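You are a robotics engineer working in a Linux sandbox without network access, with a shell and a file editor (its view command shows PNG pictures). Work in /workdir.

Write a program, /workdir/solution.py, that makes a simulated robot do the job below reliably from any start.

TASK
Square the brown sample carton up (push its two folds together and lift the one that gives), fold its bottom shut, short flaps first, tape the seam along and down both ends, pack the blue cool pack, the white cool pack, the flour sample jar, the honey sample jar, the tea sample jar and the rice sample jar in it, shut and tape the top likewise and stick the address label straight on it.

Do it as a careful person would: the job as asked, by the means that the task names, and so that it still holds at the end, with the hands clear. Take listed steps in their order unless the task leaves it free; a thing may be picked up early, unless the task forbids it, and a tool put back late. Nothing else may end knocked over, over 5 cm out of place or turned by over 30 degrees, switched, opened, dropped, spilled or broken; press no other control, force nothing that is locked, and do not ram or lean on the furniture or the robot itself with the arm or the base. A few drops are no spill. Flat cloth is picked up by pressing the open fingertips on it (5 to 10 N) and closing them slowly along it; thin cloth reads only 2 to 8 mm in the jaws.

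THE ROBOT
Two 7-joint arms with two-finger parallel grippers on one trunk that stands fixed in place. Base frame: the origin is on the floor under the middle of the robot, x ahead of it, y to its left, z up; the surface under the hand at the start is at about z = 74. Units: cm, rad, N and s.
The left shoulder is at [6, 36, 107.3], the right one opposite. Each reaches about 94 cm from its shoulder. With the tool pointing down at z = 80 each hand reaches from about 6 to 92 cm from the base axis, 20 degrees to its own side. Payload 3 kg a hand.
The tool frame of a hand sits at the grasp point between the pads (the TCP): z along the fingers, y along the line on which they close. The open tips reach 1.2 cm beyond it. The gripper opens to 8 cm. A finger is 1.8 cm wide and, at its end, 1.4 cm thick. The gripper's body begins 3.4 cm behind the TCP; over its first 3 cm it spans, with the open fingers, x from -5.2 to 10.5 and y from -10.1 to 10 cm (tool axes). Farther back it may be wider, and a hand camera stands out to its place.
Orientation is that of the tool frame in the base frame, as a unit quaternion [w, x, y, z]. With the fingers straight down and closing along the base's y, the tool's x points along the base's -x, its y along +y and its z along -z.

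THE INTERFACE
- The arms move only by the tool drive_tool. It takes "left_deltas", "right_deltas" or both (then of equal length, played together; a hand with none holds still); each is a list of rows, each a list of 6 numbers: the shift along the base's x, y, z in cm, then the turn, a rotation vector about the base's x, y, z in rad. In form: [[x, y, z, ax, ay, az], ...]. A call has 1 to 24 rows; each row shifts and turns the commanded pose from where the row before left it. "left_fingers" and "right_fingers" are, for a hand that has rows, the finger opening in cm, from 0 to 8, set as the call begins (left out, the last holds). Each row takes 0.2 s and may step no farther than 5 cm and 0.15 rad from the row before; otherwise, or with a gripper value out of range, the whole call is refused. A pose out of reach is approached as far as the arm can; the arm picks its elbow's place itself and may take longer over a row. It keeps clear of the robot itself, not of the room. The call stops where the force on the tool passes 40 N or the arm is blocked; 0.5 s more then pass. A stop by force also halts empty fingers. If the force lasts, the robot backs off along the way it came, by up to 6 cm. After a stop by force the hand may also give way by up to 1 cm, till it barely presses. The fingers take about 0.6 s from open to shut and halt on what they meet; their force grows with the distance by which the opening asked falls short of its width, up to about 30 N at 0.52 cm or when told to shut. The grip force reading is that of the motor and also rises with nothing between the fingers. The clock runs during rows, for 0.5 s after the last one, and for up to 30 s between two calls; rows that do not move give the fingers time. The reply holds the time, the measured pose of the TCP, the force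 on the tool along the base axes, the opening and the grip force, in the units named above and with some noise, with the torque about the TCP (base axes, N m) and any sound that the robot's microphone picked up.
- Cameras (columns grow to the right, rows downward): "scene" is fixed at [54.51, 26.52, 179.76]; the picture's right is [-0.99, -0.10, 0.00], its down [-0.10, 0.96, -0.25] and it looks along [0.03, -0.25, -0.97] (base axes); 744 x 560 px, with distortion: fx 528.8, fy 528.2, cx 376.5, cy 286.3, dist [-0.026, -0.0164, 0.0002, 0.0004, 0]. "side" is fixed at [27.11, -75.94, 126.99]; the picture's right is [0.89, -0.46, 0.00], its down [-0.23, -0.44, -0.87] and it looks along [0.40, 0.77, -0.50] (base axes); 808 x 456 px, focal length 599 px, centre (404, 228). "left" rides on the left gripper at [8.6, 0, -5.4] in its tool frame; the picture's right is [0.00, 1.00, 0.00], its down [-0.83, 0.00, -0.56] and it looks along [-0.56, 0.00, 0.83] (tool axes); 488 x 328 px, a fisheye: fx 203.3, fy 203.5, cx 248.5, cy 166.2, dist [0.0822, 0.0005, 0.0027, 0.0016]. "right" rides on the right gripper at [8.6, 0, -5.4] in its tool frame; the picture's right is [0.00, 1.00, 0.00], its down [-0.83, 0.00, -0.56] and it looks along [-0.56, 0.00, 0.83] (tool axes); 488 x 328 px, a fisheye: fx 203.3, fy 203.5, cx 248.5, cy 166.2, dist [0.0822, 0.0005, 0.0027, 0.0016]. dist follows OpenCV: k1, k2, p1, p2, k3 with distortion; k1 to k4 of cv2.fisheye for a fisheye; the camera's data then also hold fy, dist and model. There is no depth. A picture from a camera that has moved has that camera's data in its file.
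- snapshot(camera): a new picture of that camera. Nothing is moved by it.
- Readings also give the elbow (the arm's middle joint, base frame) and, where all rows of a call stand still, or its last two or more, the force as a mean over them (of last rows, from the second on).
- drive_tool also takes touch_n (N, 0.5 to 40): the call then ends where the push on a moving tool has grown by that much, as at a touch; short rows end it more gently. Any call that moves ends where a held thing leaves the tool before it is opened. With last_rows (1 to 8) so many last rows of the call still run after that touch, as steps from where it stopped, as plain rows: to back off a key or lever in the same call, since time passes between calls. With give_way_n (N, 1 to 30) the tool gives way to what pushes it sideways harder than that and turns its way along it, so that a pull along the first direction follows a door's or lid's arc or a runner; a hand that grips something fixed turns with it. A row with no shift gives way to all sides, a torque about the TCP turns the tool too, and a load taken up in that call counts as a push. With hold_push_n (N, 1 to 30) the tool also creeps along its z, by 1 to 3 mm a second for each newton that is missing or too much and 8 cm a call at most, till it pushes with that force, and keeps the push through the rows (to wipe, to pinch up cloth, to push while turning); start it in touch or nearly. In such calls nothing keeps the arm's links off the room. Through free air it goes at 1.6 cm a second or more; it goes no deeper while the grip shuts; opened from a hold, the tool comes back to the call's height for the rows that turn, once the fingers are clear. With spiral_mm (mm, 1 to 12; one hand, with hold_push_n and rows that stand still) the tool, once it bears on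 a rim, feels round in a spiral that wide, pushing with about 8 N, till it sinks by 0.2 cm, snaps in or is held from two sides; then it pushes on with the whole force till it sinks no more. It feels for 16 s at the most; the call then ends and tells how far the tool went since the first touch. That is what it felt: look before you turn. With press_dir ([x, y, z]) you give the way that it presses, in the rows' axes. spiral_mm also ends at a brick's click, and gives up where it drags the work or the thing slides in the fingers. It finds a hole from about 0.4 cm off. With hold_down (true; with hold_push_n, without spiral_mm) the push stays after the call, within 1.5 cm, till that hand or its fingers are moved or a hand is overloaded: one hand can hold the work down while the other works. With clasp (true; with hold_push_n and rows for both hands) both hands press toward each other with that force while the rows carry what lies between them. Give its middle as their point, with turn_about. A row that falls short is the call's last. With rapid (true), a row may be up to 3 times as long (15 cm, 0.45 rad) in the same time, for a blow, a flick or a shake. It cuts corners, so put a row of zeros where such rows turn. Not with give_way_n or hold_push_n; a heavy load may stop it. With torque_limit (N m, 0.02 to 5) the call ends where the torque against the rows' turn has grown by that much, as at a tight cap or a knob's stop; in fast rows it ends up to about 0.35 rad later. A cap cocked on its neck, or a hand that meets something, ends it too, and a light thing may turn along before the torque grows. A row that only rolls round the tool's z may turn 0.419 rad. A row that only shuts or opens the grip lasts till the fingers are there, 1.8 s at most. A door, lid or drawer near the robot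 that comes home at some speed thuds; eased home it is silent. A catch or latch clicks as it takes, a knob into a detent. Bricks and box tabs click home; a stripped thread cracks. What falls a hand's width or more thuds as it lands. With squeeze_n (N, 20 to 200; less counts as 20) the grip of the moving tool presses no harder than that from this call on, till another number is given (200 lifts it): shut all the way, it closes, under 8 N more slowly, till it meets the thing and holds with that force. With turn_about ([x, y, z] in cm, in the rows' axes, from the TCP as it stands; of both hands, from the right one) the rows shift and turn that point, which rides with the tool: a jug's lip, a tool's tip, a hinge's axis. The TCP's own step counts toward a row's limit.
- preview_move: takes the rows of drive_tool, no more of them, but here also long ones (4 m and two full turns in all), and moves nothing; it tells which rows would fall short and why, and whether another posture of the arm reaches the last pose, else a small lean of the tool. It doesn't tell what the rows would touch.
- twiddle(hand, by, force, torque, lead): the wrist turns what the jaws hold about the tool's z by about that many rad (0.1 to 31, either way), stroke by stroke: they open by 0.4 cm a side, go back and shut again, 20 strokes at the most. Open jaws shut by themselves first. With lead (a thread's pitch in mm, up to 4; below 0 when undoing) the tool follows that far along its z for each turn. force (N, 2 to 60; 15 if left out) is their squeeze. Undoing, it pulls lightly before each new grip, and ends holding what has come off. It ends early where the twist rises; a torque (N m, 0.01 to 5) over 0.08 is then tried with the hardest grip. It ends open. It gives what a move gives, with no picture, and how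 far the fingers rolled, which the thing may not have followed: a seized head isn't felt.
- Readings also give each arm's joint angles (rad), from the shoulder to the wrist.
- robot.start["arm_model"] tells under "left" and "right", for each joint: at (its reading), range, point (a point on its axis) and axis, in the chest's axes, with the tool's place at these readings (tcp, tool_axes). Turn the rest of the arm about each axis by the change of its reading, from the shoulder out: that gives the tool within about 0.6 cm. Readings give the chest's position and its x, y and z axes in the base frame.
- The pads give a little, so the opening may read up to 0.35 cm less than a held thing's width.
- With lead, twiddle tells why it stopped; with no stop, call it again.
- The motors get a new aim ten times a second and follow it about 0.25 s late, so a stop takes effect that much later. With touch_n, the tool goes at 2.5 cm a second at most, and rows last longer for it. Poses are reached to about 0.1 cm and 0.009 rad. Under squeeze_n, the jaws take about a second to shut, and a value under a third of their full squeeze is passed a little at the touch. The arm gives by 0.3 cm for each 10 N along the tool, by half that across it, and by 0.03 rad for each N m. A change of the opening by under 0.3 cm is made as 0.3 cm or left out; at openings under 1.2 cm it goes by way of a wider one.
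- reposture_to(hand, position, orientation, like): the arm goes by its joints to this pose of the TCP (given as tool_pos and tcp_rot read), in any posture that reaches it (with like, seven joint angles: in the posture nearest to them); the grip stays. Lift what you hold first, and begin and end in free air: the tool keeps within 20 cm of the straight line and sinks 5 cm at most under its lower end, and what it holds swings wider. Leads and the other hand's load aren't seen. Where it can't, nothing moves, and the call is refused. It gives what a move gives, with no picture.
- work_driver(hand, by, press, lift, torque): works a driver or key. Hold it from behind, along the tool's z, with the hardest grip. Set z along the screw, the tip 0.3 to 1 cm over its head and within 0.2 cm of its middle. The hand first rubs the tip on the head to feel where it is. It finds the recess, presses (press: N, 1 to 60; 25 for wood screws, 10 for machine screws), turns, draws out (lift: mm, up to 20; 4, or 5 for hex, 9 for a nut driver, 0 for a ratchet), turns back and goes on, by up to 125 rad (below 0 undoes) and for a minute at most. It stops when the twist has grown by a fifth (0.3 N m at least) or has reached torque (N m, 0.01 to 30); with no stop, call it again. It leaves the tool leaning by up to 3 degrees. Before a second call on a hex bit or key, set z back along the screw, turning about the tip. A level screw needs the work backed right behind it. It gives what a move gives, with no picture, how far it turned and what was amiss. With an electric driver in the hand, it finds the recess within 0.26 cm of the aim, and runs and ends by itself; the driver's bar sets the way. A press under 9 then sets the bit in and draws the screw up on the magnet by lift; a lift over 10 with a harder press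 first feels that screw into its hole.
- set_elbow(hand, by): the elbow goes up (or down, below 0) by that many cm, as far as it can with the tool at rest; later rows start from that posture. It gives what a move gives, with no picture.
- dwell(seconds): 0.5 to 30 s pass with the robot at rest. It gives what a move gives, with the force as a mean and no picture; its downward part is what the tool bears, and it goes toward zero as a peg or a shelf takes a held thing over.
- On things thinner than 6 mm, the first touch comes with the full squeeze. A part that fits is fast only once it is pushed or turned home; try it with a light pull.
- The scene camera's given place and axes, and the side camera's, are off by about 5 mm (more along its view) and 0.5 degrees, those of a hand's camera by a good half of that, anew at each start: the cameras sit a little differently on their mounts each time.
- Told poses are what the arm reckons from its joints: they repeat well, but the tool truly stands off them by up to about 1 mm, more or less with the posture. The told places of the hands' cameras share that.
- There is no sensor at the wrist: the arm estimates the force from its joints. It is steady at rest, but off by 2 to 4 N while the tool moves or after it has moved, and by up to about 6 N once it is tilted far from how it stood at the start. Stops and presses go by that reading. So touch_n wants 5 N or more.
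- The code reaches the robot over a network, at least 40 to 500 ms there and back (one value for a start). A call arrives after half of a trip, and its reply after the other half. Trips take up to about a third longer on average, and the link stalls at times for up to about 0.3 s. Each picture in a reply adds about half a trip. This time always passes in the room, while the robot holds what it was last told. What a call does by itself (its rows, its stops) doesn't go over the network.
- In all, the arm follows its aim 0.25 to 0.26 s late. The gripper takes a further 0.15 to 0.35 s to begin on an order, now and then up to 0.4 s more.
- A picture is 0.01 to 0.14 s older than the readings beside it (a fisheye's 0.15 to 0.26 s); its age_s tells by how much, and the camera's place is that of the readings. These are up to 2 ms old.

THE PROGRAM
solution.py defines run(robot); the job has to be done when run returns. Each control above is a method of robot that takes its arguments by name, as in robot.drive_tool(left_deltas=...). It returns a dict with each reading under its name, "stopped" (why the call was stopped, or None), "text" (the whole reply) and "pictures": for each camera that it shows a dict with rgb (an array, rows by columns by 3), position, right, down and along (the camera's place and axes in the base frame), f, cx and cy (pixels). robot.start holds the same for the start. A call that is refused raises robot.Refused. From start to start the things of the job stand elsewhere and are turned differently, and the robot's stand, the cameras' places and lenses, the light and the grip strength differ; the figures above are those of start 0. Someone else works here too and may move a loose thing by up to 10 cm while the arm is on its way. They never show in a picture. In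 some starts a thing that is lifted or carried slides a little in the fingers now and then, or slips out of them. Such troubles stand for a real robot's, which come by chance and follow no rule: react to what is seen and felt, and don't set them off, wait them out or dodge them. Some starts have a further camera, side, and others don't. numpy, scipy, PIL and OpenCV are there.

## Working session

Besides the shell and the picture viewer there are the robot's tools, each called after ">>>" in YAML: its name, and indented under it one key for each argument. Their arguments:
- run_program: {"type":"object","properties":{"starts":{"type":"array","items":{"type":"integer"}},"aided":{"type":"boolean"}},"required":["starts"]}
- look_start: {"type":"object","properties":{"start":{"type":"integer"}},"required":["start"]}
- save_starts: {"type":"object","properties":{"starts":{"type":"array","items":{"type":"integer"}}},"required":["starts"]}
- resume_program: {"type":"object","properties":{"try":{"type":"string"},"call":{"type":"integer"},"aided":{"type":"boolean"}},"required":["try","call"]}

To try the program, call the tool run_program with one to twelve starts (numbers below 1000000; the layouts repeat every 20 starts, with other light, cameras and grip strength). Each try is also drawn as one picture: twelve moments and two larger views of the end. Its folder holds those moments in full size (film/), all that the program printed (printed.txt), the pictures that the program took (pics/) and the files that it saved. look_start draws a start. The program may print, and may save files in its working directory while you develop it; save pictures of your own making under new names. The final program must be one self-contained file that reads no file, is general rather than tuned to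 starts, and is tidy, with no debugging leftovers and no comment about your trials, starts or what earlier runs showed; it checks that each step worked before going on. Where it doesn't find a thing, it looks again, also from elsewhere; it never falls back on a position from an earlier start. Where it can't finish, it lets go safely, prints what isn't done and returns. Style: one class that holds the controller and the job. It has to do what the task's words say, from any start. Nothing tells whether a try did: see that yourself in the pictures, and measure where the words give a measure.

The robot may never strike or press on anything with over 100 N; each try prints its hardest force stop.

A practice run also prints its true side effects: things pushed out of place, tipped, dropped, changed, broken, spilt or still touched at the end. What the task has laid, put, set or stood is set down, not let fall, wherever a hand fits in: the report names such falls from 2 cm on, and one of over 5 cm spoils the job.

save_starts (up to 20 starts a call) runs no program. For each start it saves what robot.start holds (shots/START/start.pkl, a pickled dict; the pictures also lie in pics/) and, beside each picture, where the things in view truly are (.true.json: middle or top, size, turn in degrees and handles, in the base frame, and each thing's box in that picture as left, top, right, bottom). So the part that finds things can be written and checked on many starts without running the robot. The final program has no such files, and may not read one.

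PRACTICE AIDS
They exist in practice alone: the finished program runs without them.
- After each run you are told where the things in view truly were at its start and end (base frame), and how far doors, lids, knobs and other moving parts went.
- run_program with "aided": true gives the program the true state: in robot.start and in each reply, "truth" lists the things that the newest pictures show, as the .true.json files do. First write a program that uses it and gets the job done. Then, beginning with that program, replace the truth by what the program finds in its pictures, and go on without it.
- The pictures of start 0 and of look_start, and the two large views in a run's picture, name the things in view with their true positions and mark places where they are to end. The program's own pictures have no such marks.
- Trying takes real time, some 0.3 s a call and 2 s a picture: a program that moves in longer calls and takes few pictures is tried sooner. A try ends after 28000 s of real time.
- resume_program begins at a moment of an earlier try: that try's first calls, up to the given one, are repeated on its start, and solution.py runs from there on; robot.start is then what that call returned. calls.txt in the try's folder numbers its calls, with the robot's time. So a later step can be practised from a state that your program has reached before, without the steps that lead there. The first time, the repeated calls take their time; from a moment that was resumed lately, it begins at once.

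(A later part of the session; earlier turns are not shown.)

```bash
cd /workdir/dev; sed -n 1,270p src/30_work.py
```

```text
    # ------------------------------------------------------------------ squaring up and turning over

    @staticmethod
    def stop_at(p, left, lean=6):
        """The pose in which the sides of the left fingers stand at a point of the left fold."""
        axes = leaning(left, lean, left)
        return p - axes @ vec(-.9, 0, 1.2), axes

    @staticmethod
    def lifter(p, left):
        """The pose in which the inner edge of the right hand's outer finger lies at a point of the right fold."""
        axes = leaning(-left, 7, np.cross(Z, left))
        return p - axes @ vec(0, -4, 1.2), axes

    @staticmethod
    def corner(angle, left):
        """From the left fold to the right one, with the tube opened by that angle."""
        return -(23.7 + 17 * cos(angle) + .4 * sin(angle)) * left + 17 * sin(angle) * Z

    def clear_fold(self):
        """Slides the flat carton to the right till there is room for the hand at its left fold. Tells its place."""
        for _ in range(3):
            x, y, yaw = self.find('flat carton', 'right', 112)
            left, bodies = heading(yaw + 90), self.obstacles(but='flat carton')
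            hand = self.underside(*self.stop_at(vec(x, y, TABLE + .4) + 22.6 * left, left), 4)
            shift = max((-gone * Y for gone in (0, *np.arange(3., 15))),
                        key=lambda shift: min(self.room(hand + shift, bodies), 1.2 + .6 * shift.any()) + shift[1] / 50
                        - .6 * shift.any())
            self.note('fold', self.room(hand, bodies), shift)
            if not shift.any():
                break
            self.go('right', (vec(x, y, 100), frame(-Z, -heading(yaw))))
            self.drag('right', vec(x, y, 75.1), shift, 8)
            self.places['flat carton'] = self.places['flat carton'] + shift
        return self.places['flat carton']

    def square_up(self):
        """Pushes the two folds together and lifts the right one, and takes the tube to the work place meanwhile."""
        self.middle = self.shape = None
        x, y, yaw = self.clear_fold()
        left = heading(yaw + 90)

        def squeeze():
            return (self.force('left') - self.force('right')) @ left / 2

        def hands(lean=6):
            return self.stop_at(near, left, lean), self.lifter(far, left)

        near, far = vec(x, y, TABLE + 22) + 22.6 * left, vec(x, y, TABLE + 22) - 22.7 * left
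        path = [hands()]
        near, far = near - 19 * Z, far - 19 * Z
        self.both(path + [hands()], grip={'left': 4, 'right': 8})
        near, far = near - 2.62 * Z, far - 2.15 * Z
        self.both([hands()], step=1)
        rest = squeeze()
        for step in [1.4] + [.1] * 16:
            near, far = near - step * left, far + step * left
            self.both([hands()] * 2, step=.3)
            if squeeze() - rest > 5:
                break
        else:
            raise Trouble('the two folds were not felt')
        far = far + 3 * Z + .15 * left
        self.both([hands()], step=.6)
        for _ in range(4):
            far = far + .2 * left
            self.both([hands()] * 2)
            if squeeze() - rest > 28:
                raise Trouble('the fold does not give')
        self.middle, self.yaw = vec(min(self.work_place[0], self.back - 16), LANE - 6, TABLE), WORK
        start, end, path = near - .1 * left, self.at(12.5, 0, near[2]), []
        aside = start - left * max(start[1] - end[1], 0) / left[1]
        for angle in np.arange(20, 81, 2.5):
            slid, turned = np.interp(angle, [28, 45], [0, 1]), np.interp(angle, [42, 65], [0, 1])
            left = heading(90 + yaw * (1 - turned))
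            near = start + slid * (aside - start) + turned * (end - aside) + np.interp(angle, [20, 32], [0, 1.2]) * Z
            far = near + self.corner(angle, left)
            path.append(hands(np.interp(angle, [52, 76], [6, 28])))
        self.both(path, step=2)
        near, far = near - .4 * Z, near + self.corner(82, left) - Z
        self.both([hands(28)], step=.5)
        self.set_creases()
        self.shape = LONG + .2, 13.6, TABLE + 17.7
        self.check_carton()
        del self.places['flat carton']

    def set_creases(self):
        """Bends the tube past square by its upper right corner and holds it there, so that it comes to rest square."""
        def edge(pose):
            return pose[0] + pose[1] @ vec(0, -4, 1.2)

        def arc(start, end):
            return 17 * ((cos(start) - cos(end)) * Y + (sin(end) - sin(start)) * Z)

        if not self.press('right', -Z, 22, 3.5, rest=0 * Z):
            raise Trouble('the tube did not open')
        angle, base = 82., edge(self.pose('right'))[2] + .1 - 17 * sin(82)
        self.shift('left', Y, step=.25)
        self.go('left', (self.aim['left'][0] + 8 * Z, None), (self.aim['left'][0] + 16 * Y + 25 * Z, leaning(Y, 0, Y)))
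        for _ in range(20):
            ahead, outward = angle + (4 if angle < 126 else 2), sin(angle) * Z - cos(angle) * Y
            push = self.force('right') @ outward
            if angle < 100 and push < 5:
                raise Trouble('the tube fell shut again')
            ease = np.clip((push - np.interp(angle, [88, 100, 125], [22, 14, 6])) / 60, -.15, .3)
            self.go('right', (self.aim['right'][0] + arc(angle, ahead) + ease * outward, None), (None, None))
            angle = ahead
            if angle > 115:
                angle = 180 - np.degrees(np.arcsin(min(1, (edge(self.pose('right'))[2] - base + .35 * cos(angle)) / 17)))
            self.note('angle', angle)
            if angle > 134 or angle > 124 and self.force('right') @ (outward - Y) > 18:
                break
        self.wait(16)
        back = [(self.aim['right'][0] + arc(angle, to) + .6 * Z, None) for to in np.linspace(angle, 100, 7)]
        self.go('right', *back, (back[-1][0] + 6 * Z - 3 * Y, None), step=2)

    def roll_over(self, axis, half, centre, size, grasp, roll, to, yaw=0.):
        """Clasps the carton between the fingertips of both hands and sets it down turned by a right angle.

        It is clasped along the axis at the grasp point; size is its half length across that axis and its half height.
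        """
        def hands(point, gap, angle, swivel=0.):
            pair = []
            for outward in (axis, -axis):
                axes = rot(Z, swivel) @ rot(axis, angle) @ leaning(outward, 80, Z)
                pair.append((point + rot(Z, swivel) @ outward * gap - axes @ vec(.9, 0, 1.2), axes))
            return pair

        def squeeze():
            return (self.force('left') - self.force('right')) @ axis / 2

        high = vec(*grasp[:2], max(grasp[2] + 6, min(self.aim[hand][0][2] for hand in HANDS)))
        self.both([hands(high, half + 5, roll), hands(grasp, half + 3, roll)], grip={'left': 3, 'right': 3})
        rest, gap = squeeze(), half + .2
        self.both([hands(grasp, gap, roll)], step=.8)
        for _ in range(6):
            gap -= .22
            self.both([hands(grasp, gap, roll)] * 2)
            if squeeze() - rest > 6.5:
                break
        else:
            raise Trouble('the carton was not felt between the hands')
        path = []
        for part in np.linspace(0, 1, 10):
            middle = centre + part * (to - centre)
            middle[2] = TABLE + size[0] * sin(90 * part) + size[1] * cos(90 * part) + 1.2
            point = middle + rot(Z, yaw * part) @ rot(axis, 90 * part) @ (grasp - centre)
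            path.append(hands(point, gap, roll + 90 * part, yaw * part))
        self.both(path, step=2)
        point = point - 1.1 * Z
        self.both([hands(point, gap, roll + 90, yaw)] * 2, step=.4)
        self.both([hands(point, gap + 1, roll + 90, yaw), hands(point, gap + 4, roll + 90, yaw)], step=1)
        self.middle, self.yaw = to, self.yaw + yaw

    def stand_up(self):
        """Stands the tube on its top flaps."""
        self.roll_over(self.along, END, self.at(0, 0, TABLE + 8.85), (13.6, 8.85),
                       self.at(0, 3, TABLE + 15), -45, self.work_place, WORK - self.yaw)
        self.move(*[[(self.aim[hand][0] + 18 * Z, None)] for hand in HANDS])
        self.shape = LONG + .2, SHORT + .2, self.level + FLAP - .2

    def turn_upright(self):
        """Rolls the carton over an end onto its taped bottom."""
        if self.shape[0] > LONG:
            self.roll_over(self.across, SIDE, self.at(0, 0, TABLE + 9.45), (12.4, 9.45), self.at(-4, 0, 90), -45,
                           self.middle)
            self.shape = 9.45, SHORT + .2, TABLE + 24.8
        self.roll_over(self.across, SIDE, self.at(0, 0, TABLE + 12.4), (9.45, 12.4), self.at(.5, 0, 92.5), -90,
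                       self.middle)
        self.move(*[[(self.aim[hand][0] + 20 * Z, None)] for hand in HANDS])
        self.level = TOP_UP
        self.shape = LONG + .2, SHORT + .2, self.level + FLAP - .2

    def swivel(self, to, yaw):
        """Takes the open carton by a long flap and slides it to another place and heading."""
        def holding(height):
            return self.at(0, -SHORT, self.level + height), frame(-Z, -self.along)

        if np.linalg.norm(to - self.middle) < 2 and abs(yaw - self.yaw) < 3:
            return
        if 'left' not in self.held:
            self.retire('left')
        self.go('right', self.rise('right', self.level + 16), holding(16), width=5)
        self.go('right', holding(6.6), step=2)
        if not .1 < self.grip('right', 0) < .8:
            raise Trouble('the long flap is not in the fingers')
        start, first, path = self.middle, self.yaw, []
        for part in np.linspace(0, 1, 10):
            self.middle, self.yaw = start + part * (to - start), first + part * (yaw - first)
            path.append(holding(6.65))
        self.go('right', *path, turn=.08, step=1.5)
        self.grip('right', 5)
        self.go('right', holding(16))

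    # ------------------------------------------------------------------ folding

    def on_flap(self, hinge, outward, angle, radius, lean, camera, width=8.):
        """The pose in which the inner finger of an open hand lies on a flap that is folded in by that angle."""
        flap, normal = Z * cos(angle) - outward * sin(angle), outward * cos(angle) + Z * sin(angle)
        axes = leaning(outward, lean, camera)
        tip = hinge + radius * flap + normal * (CARD / 2 + .7 * abs(cos(lean + angle)))
        return tip - axes @ vec(0, -(width / 2 + .7) * np.sign(axes[:, 1] @ outward), 1.2), axes

    def fold_short_flaps(self, depth):
        """Bends both short flaps well past level, since they spring back."""
        def hands(angle, off=0., up=0.):
            lean = np.interp(angle, [45, 100, 150], [35, 15, 8])
            return [self.on_flap(self.at(end * (LONG + off), -2.7, self.level - .6 + up), end * self.along,
                                 angle, 4.2, lean, self.across) for end in (1, -1)]

        self.swivel(self.work_place, WORK)
        self.retire('left')
        self.both([hands(0, 8, 14), hands(0, 6), hands(0, 1.5)], grip={'left': 8, 'right': 8})
        self.shape = None
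        self.both([hands(angle) for angle in np.linspace(0, depth, 20)], step=1)
        self.wait(11)
        pushed = self.force('left') + self.force('right')
        self.both([hands(angle) for angle in np.linspace(depth, 60, 6)] + [hands(50, 5, 3), hands(50, 6, 14)], step=2)
        self.note('short', (pushed - self.force('left') - self.force('right')).round(1))
        if (pushed - self.force('left') - self.force('right'))[2] < 2:
            raise Trouble('the short flaps were not felt under the hands')

    def on_long_flap(self, side, along, angle, off=0., up=0., radius=5., lean=40.):
        hinge = self.at(along, side * (SHORT + off), self.level - .2 + up)
        return self.on_flap(hinge, side * self.across, angle, radius, lean, -self.along)

    def fold_long_flaps(self):
        """Folds both long flaps at once, so that their pushes cancel. They spring back part of the way."""
        def hands(angle, off=0., up=0.):
            return [self.on_long_flap(side, 0, angle, off, up) for side in (1, -1)]

        self.both([hands(0, 7, 14), hands(0, 5), hands(0, 1.5)], grip={'left': 8, 'right': 8})
        self.both([hands(angle) for angle in np.linspace(0, 94, 19)], step=1.2)
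        self.wait(3)
        self.both([hands(70), hands(50), hands(45, 2, 2), hands(45, 8, 10)], step=2)

    def trap_short_flaps(self):
        """Brings the near long flap over the short ones while the right hand holds these down.

        The contents keep them from being bent far enough to rest level. The left hand turns the flap by its end, since
        a push would slide the carton.
        """
        axes = leaning(-self.across, 14, self.across)

        def holder(across, height):
            return self.at(0, across, self.level + height) - axes @ vec(0, 0, 1.2), axes

        def pincher(angle, off=0., up=0.):
            turn = rot(self.along, angle)
            return self.at(10.5 + off, SHORT, self.level - .2 + up) + 6.8 * turn @ Z, turn @ leaning(self.along, 80, Z)

        self.retire('left')
        self.both([(pincher(0, 10, 10), holder(-1.2, 16)), (pincher(0, 5), holder(-1.2, 5))], grip={'left': 4, 'right': 8})
        self.both([(pincher(0, 3), holder(-2.2, 3.3)), (pincher(0), holder(-2.2, -.6))], step=1)
        if not .1 < self.grip('left', 0) < .8:
            raise Trouble('the long flap is not in the fingers')
        self.go('left', *[pincher(angle) for angle in np.linspace(4, 70, 18)])
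        self.go('right', holder(-2.6, 3), holder(-4, 10), holder(-4, 18))
        self.wait(8)
        self.go('left', *[pincher(angle) for angle in range(62, 37, -6)])
        self.grip('left', 2.5)
        self.go('left', pincher(38, 6), pincher(20, 10, 14), step=2)

    def fold_top_flaps(self):
        """Folds the near long flap on and holds the carton by it while the far one is folded."""
        def near(angle, off=0., up=0.):
            return self.on_long_flap(1, 0, angle, off, up)

        def far(angle, off=0., up=0.):
            return self.on_long_flap(-1, 0, angle, off, up, np.interp(angle, [45, 80], [7, 5]))
```

```bash
cd /workdir/dev; sed -n 271,520p src/30_work.py
```

```text
        self.both([(near(20, 7, 14), far(0, 7, 14)), (near(20, 4), far(0, 5)), (near(20), far(0, 2))],
                  grip={'left': 8, 'right': 8})
        rest = self.force('left')
        self.go('left', *[near(angle) for angle in range(25, 91, 5)], (None, None), step=1.2)
        if not self.press('left', -Z, 22, 2.5, rest=rest):
            raise Trouble('the near long flap is not under the left hand')
        self.go('right', *[far(angle) for angle in range(0, 96, 5)], step=1.2)
        self.wait(3)
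        self.both([(near(*pose), far(*pose)) for pose in ((70,), (50,), (45, 2, 2), (45, 8, 10))], step=2)

    def shut_bottom(self):
        self.attempt(self.fold_short_flaps, 150)
        self.attempt(self.swivel, self.tape_place, TAPE)
        self.attempt(self.fold_long_flaps)

    def shut_top(self):
        self.attempt(self.fold_short_flaps, 122)
        self.attempt(self.trap_short_flaps)
        self.attempt(self.swivel, self.tape_place, TAPE)
        self.attempt(self.fold_top_flaps)

    def hold_seam(self):
        """The left hand presses both long flaps down at the near end, a finger on each."""
        axes = leaning(-self.along, 9, -self.along)

        def holder(height):
            return self.at(-8.8, 0, self.level + height) - axes @ vec(.9, 0, 1.2), axes

        self.go('left', holder(12), holder(7), (None, None), width=6)
        rest = self.force('left')
        self.go('left', holder(.1), (None, None), step=.8)
        if not self.press('left', -Z, 19, 2.5, rest=rest):
            raise Trouble('the long flaps are not under the left hand')
        if self.pose('left')[0][2] > holder(1.2)[0][2]:
            raise Trouble('the long flaps do not lie flat')

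    # ------------------------------------------------------------------ taping

    @staticmethod
    def on_handle(place):
        """The pose in which the tape gun is held where it lies."""
        return placed(vec(-7.4, -2.83, 76.9), place), frame(-Z, -heading(place[2]))

    def handle_line(self):
        """The way that the held gun's handle runs and where it passes the pads, in the tool's axes, if it shows.

        The camera sees it from close by, so its width in the picture tells how far off it is.
        """
        picture = self.picture('right')
        p, axes = self.pose('right')
        eye = (np.asarray(picture['position']) - p) @ axes
        grid = np.dstack(np.broadcast_arrays(np.arange(2, 8.3, .25)[:, None], np.arange(-4, 4, .01), -1.7))
        rgb = self.colours(picture, grid @ axes.T + p)
        points = []
        for row, redness in zip(grid, ndimage.gaussian_filter1d(rgb @ (1, -2, 1) / rgb.sum(axis=2), 2)):
            middle = np.median(redness[360:440])
            runs = ndimage.label(redness > middle / 2)[0]
            if middle > .1 and runs[400]:
                ends = row[runs == runs[400]][[0, -1]]
                points.append(eye + (ends.mean(axis=0) - eye) * 2.2 / (ends[1, 1] - ends[0, 1] + 1e-6))
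        if len(points) < 15:
            return None
        points = np.array(points)
        slopes = [stats.theilslopes(points[:, k], points[:, 0])[0] for k in (1, 2)]
        way = vec(1, *slopes)
        return unit(way), np.median(points - points[:, :1] * way, axis=0)

    def gauge_gun(self):
        """Notes how the gun has turned and sunk in the fingers since it was taken. Tells whether it is fit for use."""
        line = self.handle_line()
        if line is None:
            return False
        turn, sunk = Rotation.align_vectors(line[:1], self.gun_taken[:1])[0], (line[1] - self.gun_taken[1])[2]
        self.note('gauge', np.degrees(turn.as_rotvec()), sunk)
        if abs(sunk) > 1.2:
            return False
        if np.degrees((turn * Rotation.from_matrix(self.gun_turn.T)).magnitude()) > 4 or abs(sunk - self.gun_sunk) > .5:
            self.gun_turn, self.gun_sunk = turn.as_matrix(), sunk
        return np.degrees(turn.magnitude()) < 10.5

    def with_gun(self, p, axes):
        """The pose that puts the gun where a hand that held it true would put it from this pose."""
        return p - self.gun_sunk * axes[:, 2], axes @ self.gun_turn.T

    def take_gun(self):
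        """Lifts the tape gun from where it lies; if that is close to the carton, it is slid away first."""
        place = self.find('tape gun', 'right', 100)
        if self.middle is not None and self.room(self.underside(*self.on_handle(place), 6), [self.carton_body(0)]) < 1.5:
            self.carry('right', place * (1, 1, 0), self.yaw + 270)
            self.drag('right', vec(*place[:2], 79.8), -12 * self.across, 1.5)
            place = self.find('tape gun', 'right', 100)
        p, axes = self.on_handle(place)
        self.go('right', (p + 20 * Z, axes), (p + 5 * Z, axes), width=6)
        if self.go('right', (p, axes), step=.5, touch_n=12) or not 1.8 < self.grip('right', 0) < 2.5:
            self.grip('right', 6)
            raise Trouble('the tape gun is not in the fingers')
        self.held['right'] = 'tape gun', p + .1 * Z, axes
        self.gun_taken, self.gun_turn, self.gun_sunk, self.gun_reach = self.handle_line(), np.eye(3), 0, 17.86
        if self.gun_taken is None:
            raise Trouble('the tape gun is not seen in the fingers')
        self.shift('right', 2.9 * Z, step=1)

    def lay_gun(self, place):
        if 'right' not in self.held:
            self.take_gun()
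        else:
            self.go('right', self.gun_beside(90), self.gun_beside(0), step=3, turn=.1)
        p, axes = self.on_handle(place)
        self.set_down('right', p + .1 * Z, axes)
        self.places['tape gun'] = place
        x, y, turn = self.find('tape gun', 'right', 100) - place
        if np.hypot(x, y) > 2.5 or cos(turn) < cos(15):
            raise Trouble('the tape gun does not lie where it was put')

    def gun_at(self, along, height, pitch):
        """The pose that puts the gun's roller there on the seam's plane, with the handle raised by that angle."""
        nose = cos(pitch) * self.along - sin(pitch) * Z
        back = sin(pitch) * self.along + cos(pitch) * Z
        return self.with_gun(self.at(along, 0, self.level + height) - self.gun_reach * nose + 3.08 * back,
                             frame(np.cross(back, nose), -nose))

    def gun_beside(self, roll):
        """The pose just over the table beside the carton in which the gun is rolled that far from lying to standing."""
        return self.with_gun(vec(self.middle[0] - 5, -53, 79.8 + .08 * roll), rot(self.along, roll) @ frame(-Z, -self.along))

    def roll_on(self, along, height, pitch, way, reach, rest):
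        """Rolls to a place and pushes on from there till more tape is heard to take hold. Tells how far it pushed.

        The gun gives in the fingers at little more than the push that the tape needs, and the push then fades.
        """
        start, axes = self.gun_at(along, height, pitch)
        self.heard = ''
        for gone in np.arange(0, reach, .2):
            self.go('right', (start + gone * way, axes), (None, None), (None, None), step=.4, turn=.06)
            if 'rip' in self.heard or (rest - self.force('right')) @ way > 8:
                break
        self.note('roll', height, round(gone, 1), self.heard, round((rest - self.force('right')) @ way, 1))
        return gone

    def hover(self, *spots):
        """Takes the roller through places off the carton. Gives the force that is then read."""
        self.go('right', *[self.gun_at(*spot) for spot in spots], (None, None), (None, None), step=.6, turn=.06)
        return self.force('right')

    def tape_seam(self):
        """Rolls the tape up the far end, along the seam and down the near end, and cuts it there."""
        self.retire('right')
        self.take_gun()
        self.go('right', self.gun_beside(0), self.gun_beside(90), step=2, turn=.1)
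        self.hold_seam()
        p, axes = self.gun_at(6, 4, 86)
        self.go('right', (p - 18 * self.across, axes), self.gun_at(END + 4, 4, 86), step=3, turn=.1)
        if not self.gauge_gun():
            raise Trouble('the tape gun has turned in the fingers')
        self.tape_far_end()
        self.gauge_gun()
        self.tape_top()
        self.gauge_gun()
        self.tape_near_end()
        self.shift('right', -18 * self.across + 6 * self.along)
        self.shift('left', 3 * Z, step=1.5)

    def tape_far_end(self):
        self.go('right', self.gun_at(END + 4, 4, 86), self.gun_at(END + 3.5, -4.5, 86), step=3, turn=.1)
        rest = self.hover((END + 2.4, -4.5, 86))
        wall = along = END + 2.2 - self.roll_on(END + 2.2, -4.5, 86, -self.along, 2.1, rest)
        for height in (-2.7, -1):
            along -= self.roll_on(along - .1, height, 86, -self.along, .7, rest) + .1
        self.hover((along, -.4, 86), (wall - .2, .9, 86), (wall - .4, 1.8, 86))

    def tape_top(self):
        rest = self.hover((END - .6, 1.7, 86))
        top = 1.25 - self.roll_on(END - .6, 1.5, 86, -Z, 1.7, rest)
        self.go('right', self.gun_at(END - .6, top, 86), self.gun_at(END - 3, top, 88), self.gun_at(END - 7.6, top, 88),
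                step=.6)
        if 'rip' not in self.heard and not self.taped:
            raise Trouble('the tape has not taken hold')
        self.taped = True
        self.hold_side()
        self.gun_reach += top - .87
        self.go('right', *[self.gun_at(*spot) for spot in ((0, .75, 70), (-6, .55, 52), (-END + .2, .4, 40))],
                step=1, turn=.06)
        self.note('rips top', self.heard.count('rip'), round(top, 1))
        self.hover((-END - 1.5, .4, 40), (-END - 2.7, .3, 40))

    def tape_near_end(self):
        """The lower the handle, the harder the roller can push; but near the robot the handle has to stay up."""
        pitch, along = np.interp(self.middle[0], [48.5, 56], [38, 24]), -END - 1.8
        rest = self.hover((-END - 3, -1, pitch), (-END - 2, -1, pitch))
        for height, handle, reach in ((-1, pitch, 2.1), (-2.8, pitch, .9), (-4.6, 40, .7)):
            along += self.roll_on(along, height, handle, self.along, reach, rest)
        for pitch in range(44, 63, 3):
            self.heard = ''
            self.go('right', self.gun_at(along, -4.6, pitch), turn=.04)
            if 'snap' in self.heard:
                break
        else:
            raise Trouble('the tape was not cut')
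        self.go('right', self.gun_at(-END - 4, -4.4, pitch), self.gun_at(-END - 4.4, 5, 70), step=1.5, turn=.08)

    def hold_side(self):
        """The tape now holds the flaps; the left hand makes way for the gun and holds the carton by its edge."""
        axes = leaning(self.across, 12, self.across)

        def holder(along, across, height):
            return self.at(along, across, self.level + height) - axes @ vec(.9, 0, 1.2), axes

        self.shift('left', 2 * Z, step=.7)
        self.go('left', (self.aim['left'][0] + 6 * self.across, None), holder(-7, 11, 2), holder(0, 8.3, 2),
                holder(0, 8.3, .5), (None, None), width=8, step=3)
        if not self.press('left', -Z, 15, 1.5):
            raise Trouble('the carton is not under the left hand')

    def bare_stretches(self, pictures):
        """The stretches of the seam that show no tape in the pictures from before and behind. Tape is redder than card."""
        along, across = np.meshgrid(np.arange(-1, 1, .2), np.arange(-7, 7, .2))
        bare = []
        for picture, end, name in zip(pictures, (-1, 1), ('near', 'far')):
            for run in (1.5, 4.5, 7.5, 10.5, END + 1.7, END + 3):
                points = (self.at(0, 0, self.level) + end * np.minimum(run + along, END)[..., None] * self.along
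                          + across[..., None] * self.across - np.maximum(run + along - END, 0)[..., None] * Z)
                rgb = self.colours(picture, points)
                redness = (rgb[..., 0] - rgb[..., 1]) / rgb.sum(axis=2)
                ratio = np.median(redness[np.abs(across) < 1.2]) / np.median(redness[np.abs(across) > 4])
                self.note('strip', name, round(run, 1), round(ratio, 2))
                if not ratio > 1.13:
                    bare.append(f'the {name} ' + ('end' if run > END else 'half'))
        return sorted(set(bare))

    def tape(self, gun_place):
        """Tapes the shut face and lays the gun down; again, if the strip then shows a gap."""
        self.taped = False
        for _ in range(3):
            self.attempt(self.tape_seam)
            self.attempt(self.lay_gun, gun_place)
            self.shape = END, SIDE, self.level
            bare = self.bare_stretches(self.attempt(self.check_carton))
            if not bare:
                return
        raise Stuck('no tape is seen on ' + ' and '.join(bare))
```

```bash
cd /workdir/dev; cat src/40_pack.py src/50_label.py src/60_job.py
```

```text
    # ------------------------------------------------------------------ packing

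    def carton_body(self, margin):
        return placed(block(LONG + margin, SHORT + margin, TABLE, 93), vec(*self.middle[:2], self.yaw))

    def obstacles(self, but, margin=1.2):
        """The corners of the wall, of all that stands on the table and of the carton with a margin round it."""
        bodies = [block(120, 5, TABLE, 200) + (self.wall + 4.5) * Y]
        bodies += [placed(BODIES[name], place) for name, place in self.places.items() if name != but]
        return bodies if self.middle is None else bodies + [self.carton_body(margin)]

    @staticmethod
    def room(points, bodies):
        """How far points stay, sideways, from the bodies that reach up to them."""
        least = 20.
        for body in bodies:
            outline = cv2.convexHull(body[:, :2].astype(np.float32))
            for x, y, _ in points[points[:, 2] < body[:, 2].max() + .5]:
                least = min(least, -cv2.pointPolygonTest(outline, (x, y), True))
        return least

    @staticmethod
    def underside(p, axes, width):
        """Points on the fingers, on the underside of the hand and round the wrist."""
        fingers = [(x, side * (width / 2 + out), z) for x in (-1, 1) for side in (-1, 1)
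                   for out, z in ((0, 1.2), (1.4, 1.2), (1.9, -1), (2.6, -2.5))]
        return np.vstack([fingers, PALM, WRIST]) @ axes.T + p

    @staticmethod
    def spins(x, y):
        """The headings of the camera that the left wrist allows over a place."""
        return bearing(vec(x - 6, y - 36)) + np.arange(-10, 286, 5.)

    def best_grasp(self, name, place, spin, pitch):
        """The grasp with the most room round the hand: its merit, its place, the camera's heading and the opening."""
        x, y, long_way = place
        ways, bodies, tilt, options = self.spins(x, y), self.obstacles(but=name), self.fallen.get(name), []
        if 'pack' in name or tilt == 90:
            ways = [way for way in long_way + np.arange(-720, 721, 180) if ways[0] <= way <= ways[-1]]
        for way in ways:
            p = vec(x, y, 76.4 if tilt else 77.8) if 'jar' in name else vec(x, y, 77.8 if tilt else 76.1) + .9 * heading(way)
            awkward = .3 * (1 - cos(way - long_way)) if tilt == 90 and 'jar' in name else abs(way - spin) / 900
            for width in (7.4, 6.4):
                room = self.room(self.underside(p, leaning(heading(way), pitch, heading(way)), width), bodies)
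                options.append((min(room, 1.6) + .3 * (width - 7.4) - awkward, p, way, width))
        return max(options, key=lambda option: option[0])

    def best_drag(self, name, spin, pitch):
        """The shift of a pack, and the camera's heading for it, that makes the most room for a grasp."""
        place, bodies, options = self.places[name], self.obstacles(but=name), []
        outline = placed(vec(*[(x, y, TABLE) for x in np.linspace(-4.25, 4.25, 5) for y in (-2.5, 0, 2.5)]), place)
        hands = {way: self.underside(vec(*place[:2], 77.6), frame(-Z, heading(way)), 1.5)
                 for way in self.spins(*place[:2])[::3]}
        for shift in (length * heading(angle) for length in (2, 4, 6, 8) for angle in range(0, 360, 20)):
            x, y, _ = place + shift
            if self.edge + 4 < x < 80:
                free = {way: min(self.room(hand + part * shift, bodies) for part in (0, .5, 1))
                        for way, hand in hands.items()}
                way = max(free, key=free.get)
                room = min(free[way], *(self.room(outline + part * shift, bodies) + 1 for part in (.5, 1)),
                           self.best_grasp(name, place + shift, spin, pitch)[0])
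                options.append((room - np.linalg.norm(shift) / 40, shift, way))
        return max(options, key=lambda option: option[0])

    def drag(self, hand, top, shift, width):
        """Slides a flat thing along the table under the fingertips."""
        self.go(hand, (top + 8 * Z, None), (top + 2 * Z, None), (None, None), width=width)
        rest = self.force(hand)
        self.go(hand, (top + 1.4 * Z, None), (None, None), step=.5)
        if not self.press(hand, -Z, 10, 1, stiffness=130, rest=rest):
            raise Trouble('there is nothing to slide under the fingers')
        self.shift(hand, shift, step=.8)
        self.shift(hand, 8 * Z, step=2)

    def pick(self, name, spin, pitch):
        """Takes a jar or a pack with the left hand."""
        drags, missed = 0, False
        for _ in range(8):
            _, planned, first, width = self.best_grasp(name, self.places[name], spin, pitch)
            self.carry('left', planned, first, pitch)
            self.go('left', (vec(*planned[:2], 95), None), (None, None), (None, None), width=8)
            chart = self.look('left')
            for other, *_ in PACKING:
                if other != name and other in self.places:
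                    self.spot(other, chart, near=not missed)
            if not self.spot(name, chart):
                self.fallen.setdefault(name, 0)
                self.find(name, 'left', 108)
                continue
            room, p, way, width = self.best_grasp(name, self.places[name], spin, pitch)
            self.note('grasp', room, p, way, width)
            if room < .7 and self.make_way(name):
                continue
            if room < .7 and 'pack' in name and drags < 2 and not self.fallen.get(name):
                drags += 1
                _, shift, way = self.best_drag(name, spin, pitch)
                self.carry('left', self.places[name] * (1, 1, 0), way)
                self.drag('left', vec(*self.places[name][:2], 76.4), shift, 1.5)
                self.places[name] = self.places[name] + shift
            elif np.linalg.norm(p - planned) < 4:
                if abs(way - first) > 20:
                    self.carry('left', p, way, pitch)
                axes = leaning(heading(way), pitch, heading(way))
                self.go('left', (vec(*p[:2], 95), axes), (p + 5.5 * Z, None), width=width)
                landed = self.go('left', (p, None), step=.5, touch_n=10)
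                thickness = 4.4 if 'jar' in name else 2.35 if self.fallen.get(name) else 4.95
                if not landed and abs(self.grip('left', 0) - thickness) < .35:
                    self.held['left'] = name, p, axes
                    self.shift('left', 3 * Z, step=1.5)
                    return
                self.grip('left', width)
                self.fallen.setdefault(name, 0)
                missed = True
        raise Trouble(f'the {name} was not grasped')

    def tip(self, name):
        """Sets the held jar on its rim where there is room, so that it tips on by a right angle as it is let go."""
        def pose(x, y, way):
            return vec(x, y, 77.1), leaning(-heading(way), 58, heading(way))

        def merit(place):
            p, axes = pose(*place)
            points = np.vstack([self.underside(p, axes, 7.4), placed(drum(4, TABLE, TABLE)[::6], place)])
            return min(self.room(points, bodies), 3) - np.linalg.norm(p - self.aim['left'][0]) / 40

        bodies = self.obstacles(but=name)
        place = max((vec(6, 36, way + turn) + reach * heading(way) for reach in range(42, 57, 2) for way in range(-48, 1, 4)
                     for turn in (90, 120, 150, 180) if 6 + reach * cos(way) > self.edge + 7), key=merit)
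        p, axes = pose(*place)
        self.carry('left', p * (1, 1, 0), place[2])
        self.go('left', (p + 18 * Z, axes), (p + 2.5 * Z, axes), step=3)
        self.go('left', (p - .6 * Z, axes), step=.3, touch_n=8)
        self.grip('left', 7.4)
        del self.held['left']
        self.places[name] = place
        self.go('left', (p - 3 * axes[:, 2] + 2 * Z, None), (p + 18 * Z, None), (p + 29 * Z, frame(-Z, heading(place[2]))))
        self.find(name, 'left', 104)

    def look_inside(self):
        """Looks into the open carton. Tells whether a thing lies in it that did not at the last such find."""
        picture = self.view('left', *self.at(0, 4.6, 108), spin=0)
        along, across = (grid[..., None] for grid in np.meshgrid(np.arange(-12, 12.1, .25), np.arange(-8.5, 8.6, .25)))
        rgb = cv2.GaussianBlur(self.colours(picture, self.at(0, 0, 77.5) + along * self.along + across * self.across), (0, 0), 1)
        floor = np.log(rgb / np.median(rgb, axis=(0, 1)))
        area = np.inf
        if self.floor is not None:
            change = floor - self.floor
            change = np.linalg.norm(change - .6 * change.mean(axis=2, keepdims=True), axis=2)
            area = ndimage.binary_opening(change > .22, np.ones((6, 6))).sum() / 16
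        self.note('inside', round(area, 1))
        if area > 7:
            self.floor = floor
        return area > 7

    def make_way(self, name):
        """Slides the carton to the right if a thing lies close to its left. Tells whether it did."""
        x, y, _ = self.places[name]
        if self.room(vec((x, y, TABLE)), [self.carton_body(0)]) > 12 or not y > self.middle[1] > LANE - 8:
            return False
        self.swivel(self.work_place - 16 * Y, WORK)
        self.retire('right')
        return True

    def retrieve(self, name):
        """Finds a thing that has slipped. Tells whether it lies outside the carton."""
        if self.look_inside():
            return False
        self.make_way(name)
        self.find(name, 'left', 108)
        self.make_way(name)
        return True

    def inside(self, lane, along, z, entering=False):
        """The pose of the left hand in a lane of the carton.

        The hand only just fits in. It leans away from the robot, which keeps the wrist off the flaps.
        """
        camera, lateral = heading(self.yaw - 90 * lane), (3.7 if lane > 0 else -2.4) - .7 * lane * entering
        lean = rot(self.across, np.interp(along, [1.8, 2.5], [0, -10]))
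        return self.at(along, lateral, z), lean @ leaning(camera, 6 * lane, camera)

    def stow(self, name, lane, spot, rim):
        """Sets a thing down at a spot in a lane of the carton, and shoves it on till its rim stands as given."""
        spin, pitch = WORK - 90 * lane, 6 * lane
        if name in self.fallen and not self.retrieve(name):
            del self.places[name]
            self.swivel(self.work_place, WORK)
            self.retire('right')
            return
        self.pick(name, spin, min(pitch, 0))
        for _ in range(4):
            if 'jar' in name and self.fallen.get(name):
                self.tip(name)
                self.pick(name, spin, min(pitch, 0))
        width, beside = self.width('left'), vec(self.work_place[0], LANE + LONG + 14, LOW)
        low = 78.75 if 'jar' in name or self.fallen.get(name) else 77.3
        p, axes = self.rise('left', LOW)
        corner = vec(p[0], max(p[1], beside[1]), LOW)
        if min(self.room(self.underside(q, axes, 5), [self.carton_body(0)]) for q in np.linspace(p, corner, 12)) > 0:
            self.go('left', (p, None), (corner, None), (beside, None))
        self.carry('left', beside, spin, pitch, LOW if np.linalg.norm(self.aim['left'][0] - beside) < 1 else HIGH)
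        self.swivel(self.work_place, WORK)
        self.retire('right')
        self.go('left', self.rise('left', 100), self.inside(lane, 0, 100, True))
        self.go('left', (None, None), (None, None))
        if self.go('left', self.inside(lane, 0, 86, True), self.inside(lane, 0, 84), (None, None), step=1, touch_n=14):
            raise Trouble('the hand does not fit into the carton')
        stacked = self.go('left', self.inside(lane, spot, low + 2), self.inside(lane, spot, low + .5), step=.5, touch_n=10)
        if not stacked:
            self.go('left', self.inside(lane, spot, low), step=.5)
        self.grip('left', width + 1.1)
        del self.held['left']
        self.places[name], self.fallen[name] = vec(*self.middle[:2], 0), 0
        self.go('left', self.inside(lane, spot, 84 if stacked else 81.5), step=2)
        if rim and not stacked:
            self.shove(lane, rim, min(low, 78.1))
        self.go('left', self.inside(lane, 0, 84), self.inside(lane, 0, 86, True), self.inside(lane, 0, 100, True), step=3)
        if not self.look_inside():
            raise Trouble(f'the {name} is not seen in the carton')
        del self.places[name]

    def shove(self, lane, rim, z):
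        """Pushes a thing toward an end of the carton: with the shut fingers, then by opening them."""
        behind, opening = -1.75 if rim > 0 else 2.5, float(np.clip(2 * (abs(rim) - 2.6), 0, 8))
        self.go('left', self.inside(lane, 0, 81.5), self.inside(lane, behind, 81.5), (None, None), width=0, step=1)
        blocked = self.go('left', self.inside(lane, behind, z), self.inside(lane, rim - np.sign(rim) * (opening / 2 + 1.4), z),
                          step=.5, touch_n=12)
        self.note('shove', blocked)
        if opening and not blocked:
            self.grip('left', opening)
            self.go('left', self.inside(lane, 0, z), (None, None), width=opening - 1.5)
        self.go('left', (self.aim['left'][0] + 3 * Z, None), self.inside(lane, 0, 82), step=2)

    def ready_to_pack(self):
        self.swivel(self.work_place, WORK)
        self.check_carton()
        self.look_inside()
    # ------------------------------------------------------------------ labelling

    def take_label(self):
        """Lifts the label's free end on a finger, pinches it and peels it off the feeder.

        The hand's camera is on the side that keeps the elbow off the wall.
        """
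        self.retire(*HANDS)
        x, y, _ = self.find('label', 'left', 102)
        seen = [self.places['label'] for spin in (0, 180)
                if self.spot('label', self.chart(self.view('left', x - 3 * cos(spin), y, 102, spin)), near=True)]
        x, y, yaw = np.mean(seen or [self.places['label']], axis=0)
        self.note('spot', 'label', 1, vec(x, y, yaw), None)
        way, side = heading(yaw), 1 if yaw > bearing(vec(x - 6, y - 36)) else -1
        axes = leaning(-way, 52, heading(yaw + 90 * side))
        fingers = axes[:, 2]
        p = vec(x, y, 81.5) - 3.25 * way - 1.2 * fingers
        self.carry('left', p, 180 - 90 * side)
        self.swing('left', p - 5 * fingers + 12 * Z, axes, like=[0, .5, .4 * side, 2.3, -2.3 * side, .7, side])
        self.go('left', (p - 5 * fingers, axes), (p - 3 * fingers, axes), width=4)
        self.go('left', (p, axes), (p + 1.4 * Z, axes), step=.7)
        self.grip('left', 0)
        self.held['left'], self.label_side = ('label', p, axes), side
        self.shift('left', 2 * Z - way, step=.4)
        self.shift('left', 15 * Z - 5 * way, step=1)
        if self.spot('label', self.chart(self.view('left', x - 12, y, 110, 180 - 90 * side)), near=True):
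            del self.held['left']
            raise Trouble('the label is still on the feeder')

    def lay_label(self):
        """Sets the label's far end on the carton, where the right hand presses it on; then the left draws off it."""
        def holding(along, height):
            return self.at(along, 4, self.level + height) - 1.2 * axes[:, 2], axes

        def pressing(height):
            return self.at(4.3, 4, self.level + 1.4 + height), leaning(self.along, 22, self.along)

        if not self.label_side:
            self.take_label()
        axes = leaning(-self.along, 45, self.label_side * self.across)
        self.grip('left', 0)
        self.retire(*HANDS)
        self.swing('left', *holding(-.1, 16), like=[-.6, .4, 0, 2, -1.2, .8, -1.4 + 1.57 * self.label_side])
        self.carry('right', pressing(0)[0] + 12 * self.along, self.yaw + 360)
        self.go('left', holding(-.1, 9), step=3)
        self.held.pop('left', None)
        self.go('left', holding(-.6, 7.5), holding(-2.2, 6), holding(-3.1, 4.5), holding(-3.6, 3.2), holding(-3.8, 2.6),
                step=.4)
        self.go('right', (pressing(8)[0] + 4 * self.along, pressing(8)[1]), pressing(2), (None, None), width=0, step=2)
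        rest = self.force('right')
        self.go('right', pressing(.3), (None, None), step=.4)
        self.press('right', -Z, 10, 1.2, rest=rest)
        self.grip('left', 1.5)
        self.go('left', holding(-6.8, 4), step=.3)
        self.go('left', holding(-8, 12), (holding(-8, 14)[0] + 26 * self.across, None))
        self.go('right', pressing(2), step=.5)
        self.retire(*HANDS)
        self.see_label()

    def see_label(self):
        """Notes the place and heading of the label on the carton."""
        guesses = [vec(*self.at(along, across, 0)[:2], self.yaw) for along in (-3, 0, 3) for across in (0, 2, 4)]
        fits = []
        for chart in map(self.chart, self.check_carton()):
            like = (1 - np.maximum(self.likeness(chart, 'brown'), self.likeness(chart, 'orange'))) * chart['seen']
            fits.append(self.fit(chart, [(like, block(5.7, 3.8, self.level, self.level))], guesses))
        score, (x, y, yaw) = (np.mean(values, axis=0) for values in zip(*fits))
        self.note('label', round(score, 2), vec((vec(x, y, 0) - self.middle) @ self.along, (vec(x, y, 0) - self.middle) @ self.across, yaw - self.yaw))
        if score < .35:
            raise Trouble('the label is not seen on the carton')
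        self.label = vec(x, y, yaw)

    def rub_label(self):
        """Presses the label on with the fingertips, spot by spot; a stroke would drag the carton along."""
        axes = frame(-Z, -heading(self.label[2]))

        def dab(along, height):
            return placed(vec(along, 0, self.level + 1.2 + height), self.label), axes

        self.go('left', dab(0, 8), dab(0, 1), (None, None), width=1)
        rest = self.force('left')
        self.go('left', dab(0, .1), (None, None), step=.5)
        if not self.press('left', -Z, 12, 1.2, rest=rest):
            raise Trouble('the label is not under the fingers')
        depth = self.aim['left'][0][2] - dab(0, 0)[0][2]
        heights = 1, 1, *np.linspace(.3, depth, 7), depth, depth, .3, 1
        for width in (1, 4.4):
            self.go('left', dab(0, 1), (None, None), width=width)
            self.go('left', *[dab(along, height) for along in (2.2, 4.4, 0, -2.2, -4.4) for height in heights])
        self.see_label()
        if abs(self.label[2] - self.yaw) > 6:
            raise Stuck('the label is askew')

    # ------------------------------------------------------------------ the job

    def attempt(self, step, *args):
        """Does a step. After a mishap the hands let go, the carton is looked at and the step is begun anew."""
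        mishaps = []
        for _ in range(6):
            try:
                if mishaps:
                    self.let_go()
                    if self.shape:
                        self.check_carton()
                return step(*args)
            except Trouble as trouble:
                print('Mishap:', trouble)
                mishaps.append(trouble)
        raise Stuck(mishaps[-1])

    def steps(self):
        """The steps of the job in their order, each with its name."""
        return [
            ('find the things', self.survey),
            ('make room', lambda: self.lay_gun(self.gun_park)),
            ('square the carton up', self.square_up),
            ('stand it on its top', self.stand_up),
            ('check that it stands square', self.check_carton),
            ('fold the bottom shut', self.shut_bottom),
            ('tape the bottom', lambda: self.tape(self.gun_park)),
            ('turn the carton upright', self.turn_upright),
            ('set it ready for packing', self.ready_to_pack),
            *[('pack the ' + spot[0], lambda spot=spot: self.stow(*spot)) for spot in PACKING],
            ('fold the top shut', self.shut_top),
            ('tape the top', lambda: self.tape(self.gun_home)),
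            ('lay the label on', self.lay_label),
            ('press the label on straight', self.rub_label),
        ]

    def give_up(self):
        """Lets go, and puts the tape gun back if there is room for it."""
        with suppress(Stuck):
            self.attempt(self.let_go)
            if self.gun_home is not None and np.linalg.norm((self.places['tape gun'] - self.gun_home)[:2]) > 2:
                if self.room(placed(GUN, self.gun_home), self.obstacles(but='tape gun')) > 1:
                    self.attempt(self.lay_gun, self.gun_home)
                    self.attempt(self.retire, 'right')

    def run(self):
        steps = self.steps()
        try:
            while steps:
                self.attempt(steps[0][1])
                del steps[0]
            print('The carton is packed, taped and labelled.')
        except Stuck as reason:
            self.give_up()
            print(f'Given up, since {reason}. Not done:', '; '.join(name for name, _ in steps))
```

```bash
cd /workdir/dev; cat src/80_dev.py src/89_run.py; cat sm lq
```

```text
import re, pickle, base64, time, json
np.set_printoptions(precision=2, suppress=True, linewidth=200)
_LOG = open('log.txt', 'w')
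def print(*a, **k):
    _LOG.write(' '.join(str(x) for x in a) + '\n'); _LOG.flush()
ROWS = CFG.get('rows', 24)
class Dev(Packer):
    n = 0; stops = 0; stage = ''; shots = 0
    def __init__(self, robot):
        if CFG.get('state'): robot.start.setdefault('arm_model', None)
        super().__init__(robot)
    def note(self, *a):
        if a[0] == 'spot' and a[3] is not None:
            t = self.seen.get(a[1].replace('flat', 'brown sample').replace('tape', 'red tape').replace('label', 'address label'))
            if t:
                c, w = vec(*t['centre'][:2], 0), t['yaw']
                tp = {'flat carton': c + 8.5 * heading(w) + (w + 90) * Z, 'tape gun': placed(vec(3.52, 1.02, w), [*c[:2], w]), 'label': c - .75 * heading(w + 90) + (w + 90) * Z}.get(a[1], c + (w + 90) * Z)
                e = a[3] - tp; e[2] = 0 if 'jar' in a[1] else (e[2] + 90) % 180 - 90
                a = (*a[:3], a[3].round(1), a[4], 'err', e.round(1), 'BAD' if a[2] > THINGS[a[1]][0] and (np.linalg.norm(e[:2]) > 1 or abs(e[2]) > 5) else '')
        if a[0] == 'carton':
            t = self.T('inside')
            if t: a = (*a, 'true', vec(*(vec(*t['top']) - self.middle)[:2], (t['yaw'] - self.yaw + 90) % 180 - 90).round(1))
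        if a[0] == 'strip':
            self.strip = getattr(self, 'strip', []) + [a[3]]
            if len(self.strip) < 12: return
            a = ('strip', np.array(self.strip)); self.strip = []
        print('   note', *a)
    seen = {}; was = {}
    def T(self, name, reply=None):
        for t in (reply or self.now).get('truth') or []:
            if t['name'].endswith(name): return t
    def brief(self):
        o = []
        for t in self.now.get('truth') or []:
            n = t['name'].replace('brown sample carton', '').strip()
            if 'moves' in t:
                k = ''.join(w[0] if w != 'back' else 'k' for w in n.split()[:2])
                if abs(t['now']) > 1.5 and k not in ('kw', 'rw') and not (self.level == TOP_UP and k[1] in 'bw'): o.append(k + f"={t['now']:.0f}")
            elif 'gun' in n and 2 < self.width('right') < 3.2 and self.now['right_gripper_force'] > 8:
                p, axes = self.pose('right'); o.append(f"G{((vec(*t['centre']) - p) @ axes).round(1).tolist()}t{t['tilt']}")
            elif n == '': o.append(f"C{t['centre']}y{t['yaw']:.0f}t{t['tilt']}")
        return ' '.join(sorted(o))
    def call(self, name, **args):
        if self.n - self.base > CFG.get('budget', 900) or self.stops > 7: raise SystemExit('budget')
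        q0 = np.array(self.now['left_joint angles']); self.n += 1; r = super().call(name, **args)
        for t in r.get('truth') or []: self.seen[t['name']] = t
        if name != 'snapshot':
            hands = [self.pose(h)[0] for h in HANDS if .02 < self.width(h) < 5.2 and r[h + '_gripper_force'] > 8]
            for t in r.get('truth') or []:
                if 'centre' in t and 'moves' not in t and not re.search('wall|flap|inside', t['name']) and ('carton' not in t['name'] or self.stage in ('survey', 'park')):
                    c = vec(*t['centre']); o = self.was.get(t['name'])
                    held = any(np.linalg.norm(h - c) < 14 for h in hands)
                    if o is not None and not held and (np.linalg.norm(c - o[0]) > .45 or abs(t.get('tilt', 0) - o[1]) > 10):
                        print('   MOVED', t['name'], o[0], '->', c, 'yaw', t['yaw'], 'tilt', t.get('tilt'))
                    if o is None or not held: self.was[t['name']] = (c, t.get('tilt', 0))
        self.stops += 'passed its limit' in str(r.get('stopped')) or 'blocked' in str(r.get('stopped'))
        if name == 'snapshot':
            self.shots += 1
            pickle.dump({'pic': r['pictures'][args['camera']], 'read': {k: v for k, v in self.now.items() if k != 'pictures'}, 'truth': r.get('truth'), 'box': (self.middle, self.yaw, self.level), 'shape': self.shape, 'places': dict(self.places), 'table': (self.edge, self.wall)},
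                        open(f"{self.n:03d}_{self.stage}_{args['camera']}.pkl", 'wb'))
            return r
        out = f"[{self.n}] {r['t']:.0f}s {self.stage}"
        for h in HANDS:
            if h + '_deltas' in args or name != 'drive_tool':
                q = np.array(r[h + '_joint angles']); rg = np.array(self.robot.start['arm_model'][h]['range']) if 'arm_model' in self.robot.start else None
                mg = np.minimum(q - LO, HI - q)
                out += f" {h[0].upper()}{self.pose(h)[0].round(1).tolist()} F{self.force(h).round(0).astype(int).tolist()} w{self.width(h):.1f}"
                if r[h + '_gripper_force'] > 8: out += f"g{r[h + '_gripper_force']:.0f}"
                if h == 'left':
                    gap = min(self.wall - self.arm(h, q + k * (q0 - q))[2] for k in (np.linspace(0, .9, 10) if name == 'reposture_to' else [0]))
                    if gap < 2.5: out += f" elb{gap:.1f}"
                if mg.min() < .2: out += f" !q{mg.argmin() + 1}:{q[mg.argmin()]:.2f}"
        out += ' ' + self.brief()
        for line in r['text'].split('\n'):
            if line and not line.startswith(('t:', 'left_', 'right_', 'chest', 'left joints allow', 'right joints allow', 'stops so far')): out += ' | ' + line[:170]
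        print(out.replace(', ', ',').replace('heard: ', '~'))
        return r
    def snap(self, camera):
        try: return self.call('snapshot', camera=camera)
        except Trouble: return self.call('snapshot', camera='scene')
    def true_box(self):
        t = self.T('inside')
        if t and self.middle is not None:
            d = vec(*t['top']) - self.at(0, 0, 0); print('   box off', np.round([d @ self.along, d @ self.across, (t['yaw'] - self.yaw + 90) % 180 - 90], 1), self.middle[:2])
    def run(self):
        self.base = 0; first = None
        if CFG.get('state'):
            st = pickle.loads(base64.b64decode(CFG['state'])); self.__dict__.update(st); self.base = self.n; first = st['stage']
        try:
            for name, (_, step) in zip('survey park square stand standc bottom tape flip place blue white flour honey tea rice top tape2 label rub'.split(), self.steps()):
                if first and name != first: continue
                first = None; self.stage = name
                st = {k: v for k, v in self.__dict__.items() if k not in ('robot', 'now', 'base')}
                pickle.dump(st, open(f'state_{name}.pkl', 'wb'))
                print(f'== {name} at call {self.n}', 'qL', np.round(self.now['left_joint angles'], 1), 'qR', np.round(self.now['right_joint angles'], 1))
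                self.attempt(step)
                self.true_box()
                if name == CFG.get('until'): break
        except Stuck as e:
            print('TROUBLE', e); self.stage = 'giveup'; self.stops = 0; self.give_up()
        except Exception:
            import traceback; print(traceback.format_exc())
        self.stage = 'end'; self.snap('side')
LO = np.array([-2.86, -1.73, -2.86, .1, -2.86, -.58, -3.65]); HI = np.array([2.86, 1.73, 2.86, 3.04, 2.86, 3.12, 2.08])
def run(robot):
    Dev(robot).run()
#!/usr/bin/env python3
"""summary of the last N runs: ./sm N [regex]"""
import sys,glob,re
ds=sorted(glob.glob('/workdir/runs/*/'))[-int(sys.argv[1]):]; pat=sys.argv[2] if len(sys.argv)>2 else r'stopped|leant|of reach|thud|crack|BAD|TROUBLE|Error|MOVED|Mishap|note (check)|elb|!q[^4]'
for d in ds:
    L=open(d+'log.txt').read().split('\n'); st=[l.split()[1] for l in L if l.startswith('==')]
    off=[max(abs(float(x)) for x in re.findall(r'-?[\d.]+',l.split(']')[0])[:2]) for l in L if 'box off' in l][1:]
    print('##',d.split('/')[-2],'last',st[-1] if st else None,'maxoff',max(off,default=0))
    stage=''; shown=0
    for i,l in enumerate(L):
        if l.startswith('=='): stage=l.split()[1]
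        f=[int(x) for m in re.findall(r' F\[([-\d,]+)\]',l) for x in m.split(',')]
        if l.startswith('   MOVED') and (stage in ('top','label') or stage in ('blue','white','flour','honey','tea','rice') and re.search(r'-> \[ *\d+\.\d* +-(1|2|3)\d.*tilt \d$',l)): continue
        if stage=='survey' and 'elb2' in l: continue
        if stage=='flip': l=re.sub(r'!q5:2.[67]','',l)
        if 'note gauge' in l and max(abs(float(x)) for x in re.findall(r'-?[\d.]+(?:e-?\d+)?',l.split(']')[0]))>1.5: print('  ',stage,l[:60])
        if 'MOVED red' in l and stage in ('park','tape2'): continue
        if re.search(pat,l) or (f and max(map(abs,f))>30):
            l=re.sub(r' (fb|kb|lb|rb)=\d+| lw=\d+| C\[.*?t\d+|; the commanded.*|sample |cool ','',l); l=re.sub(r'(\.\d\d)\d+',r'\1',l)
            shown+=1
            if shown>int(sys.argv[3] if len(sys.argv)>3 else 8): continue
            print('  ',(stage+' ' if l.startswith(' ') else '')+re.sub(' +',' ',l)[:170])
#!/bin/bash
# ./lq RUN STAGE [width]: like lf, without the carton's state
/workdir/dev/lf $1 $2 400 | sed -E 's/ C\[[^ ]*//; s/ (ft|kt|lt|rt)=90//g; s/address |sample |cool //' | cut -c1-${3:-150}
```

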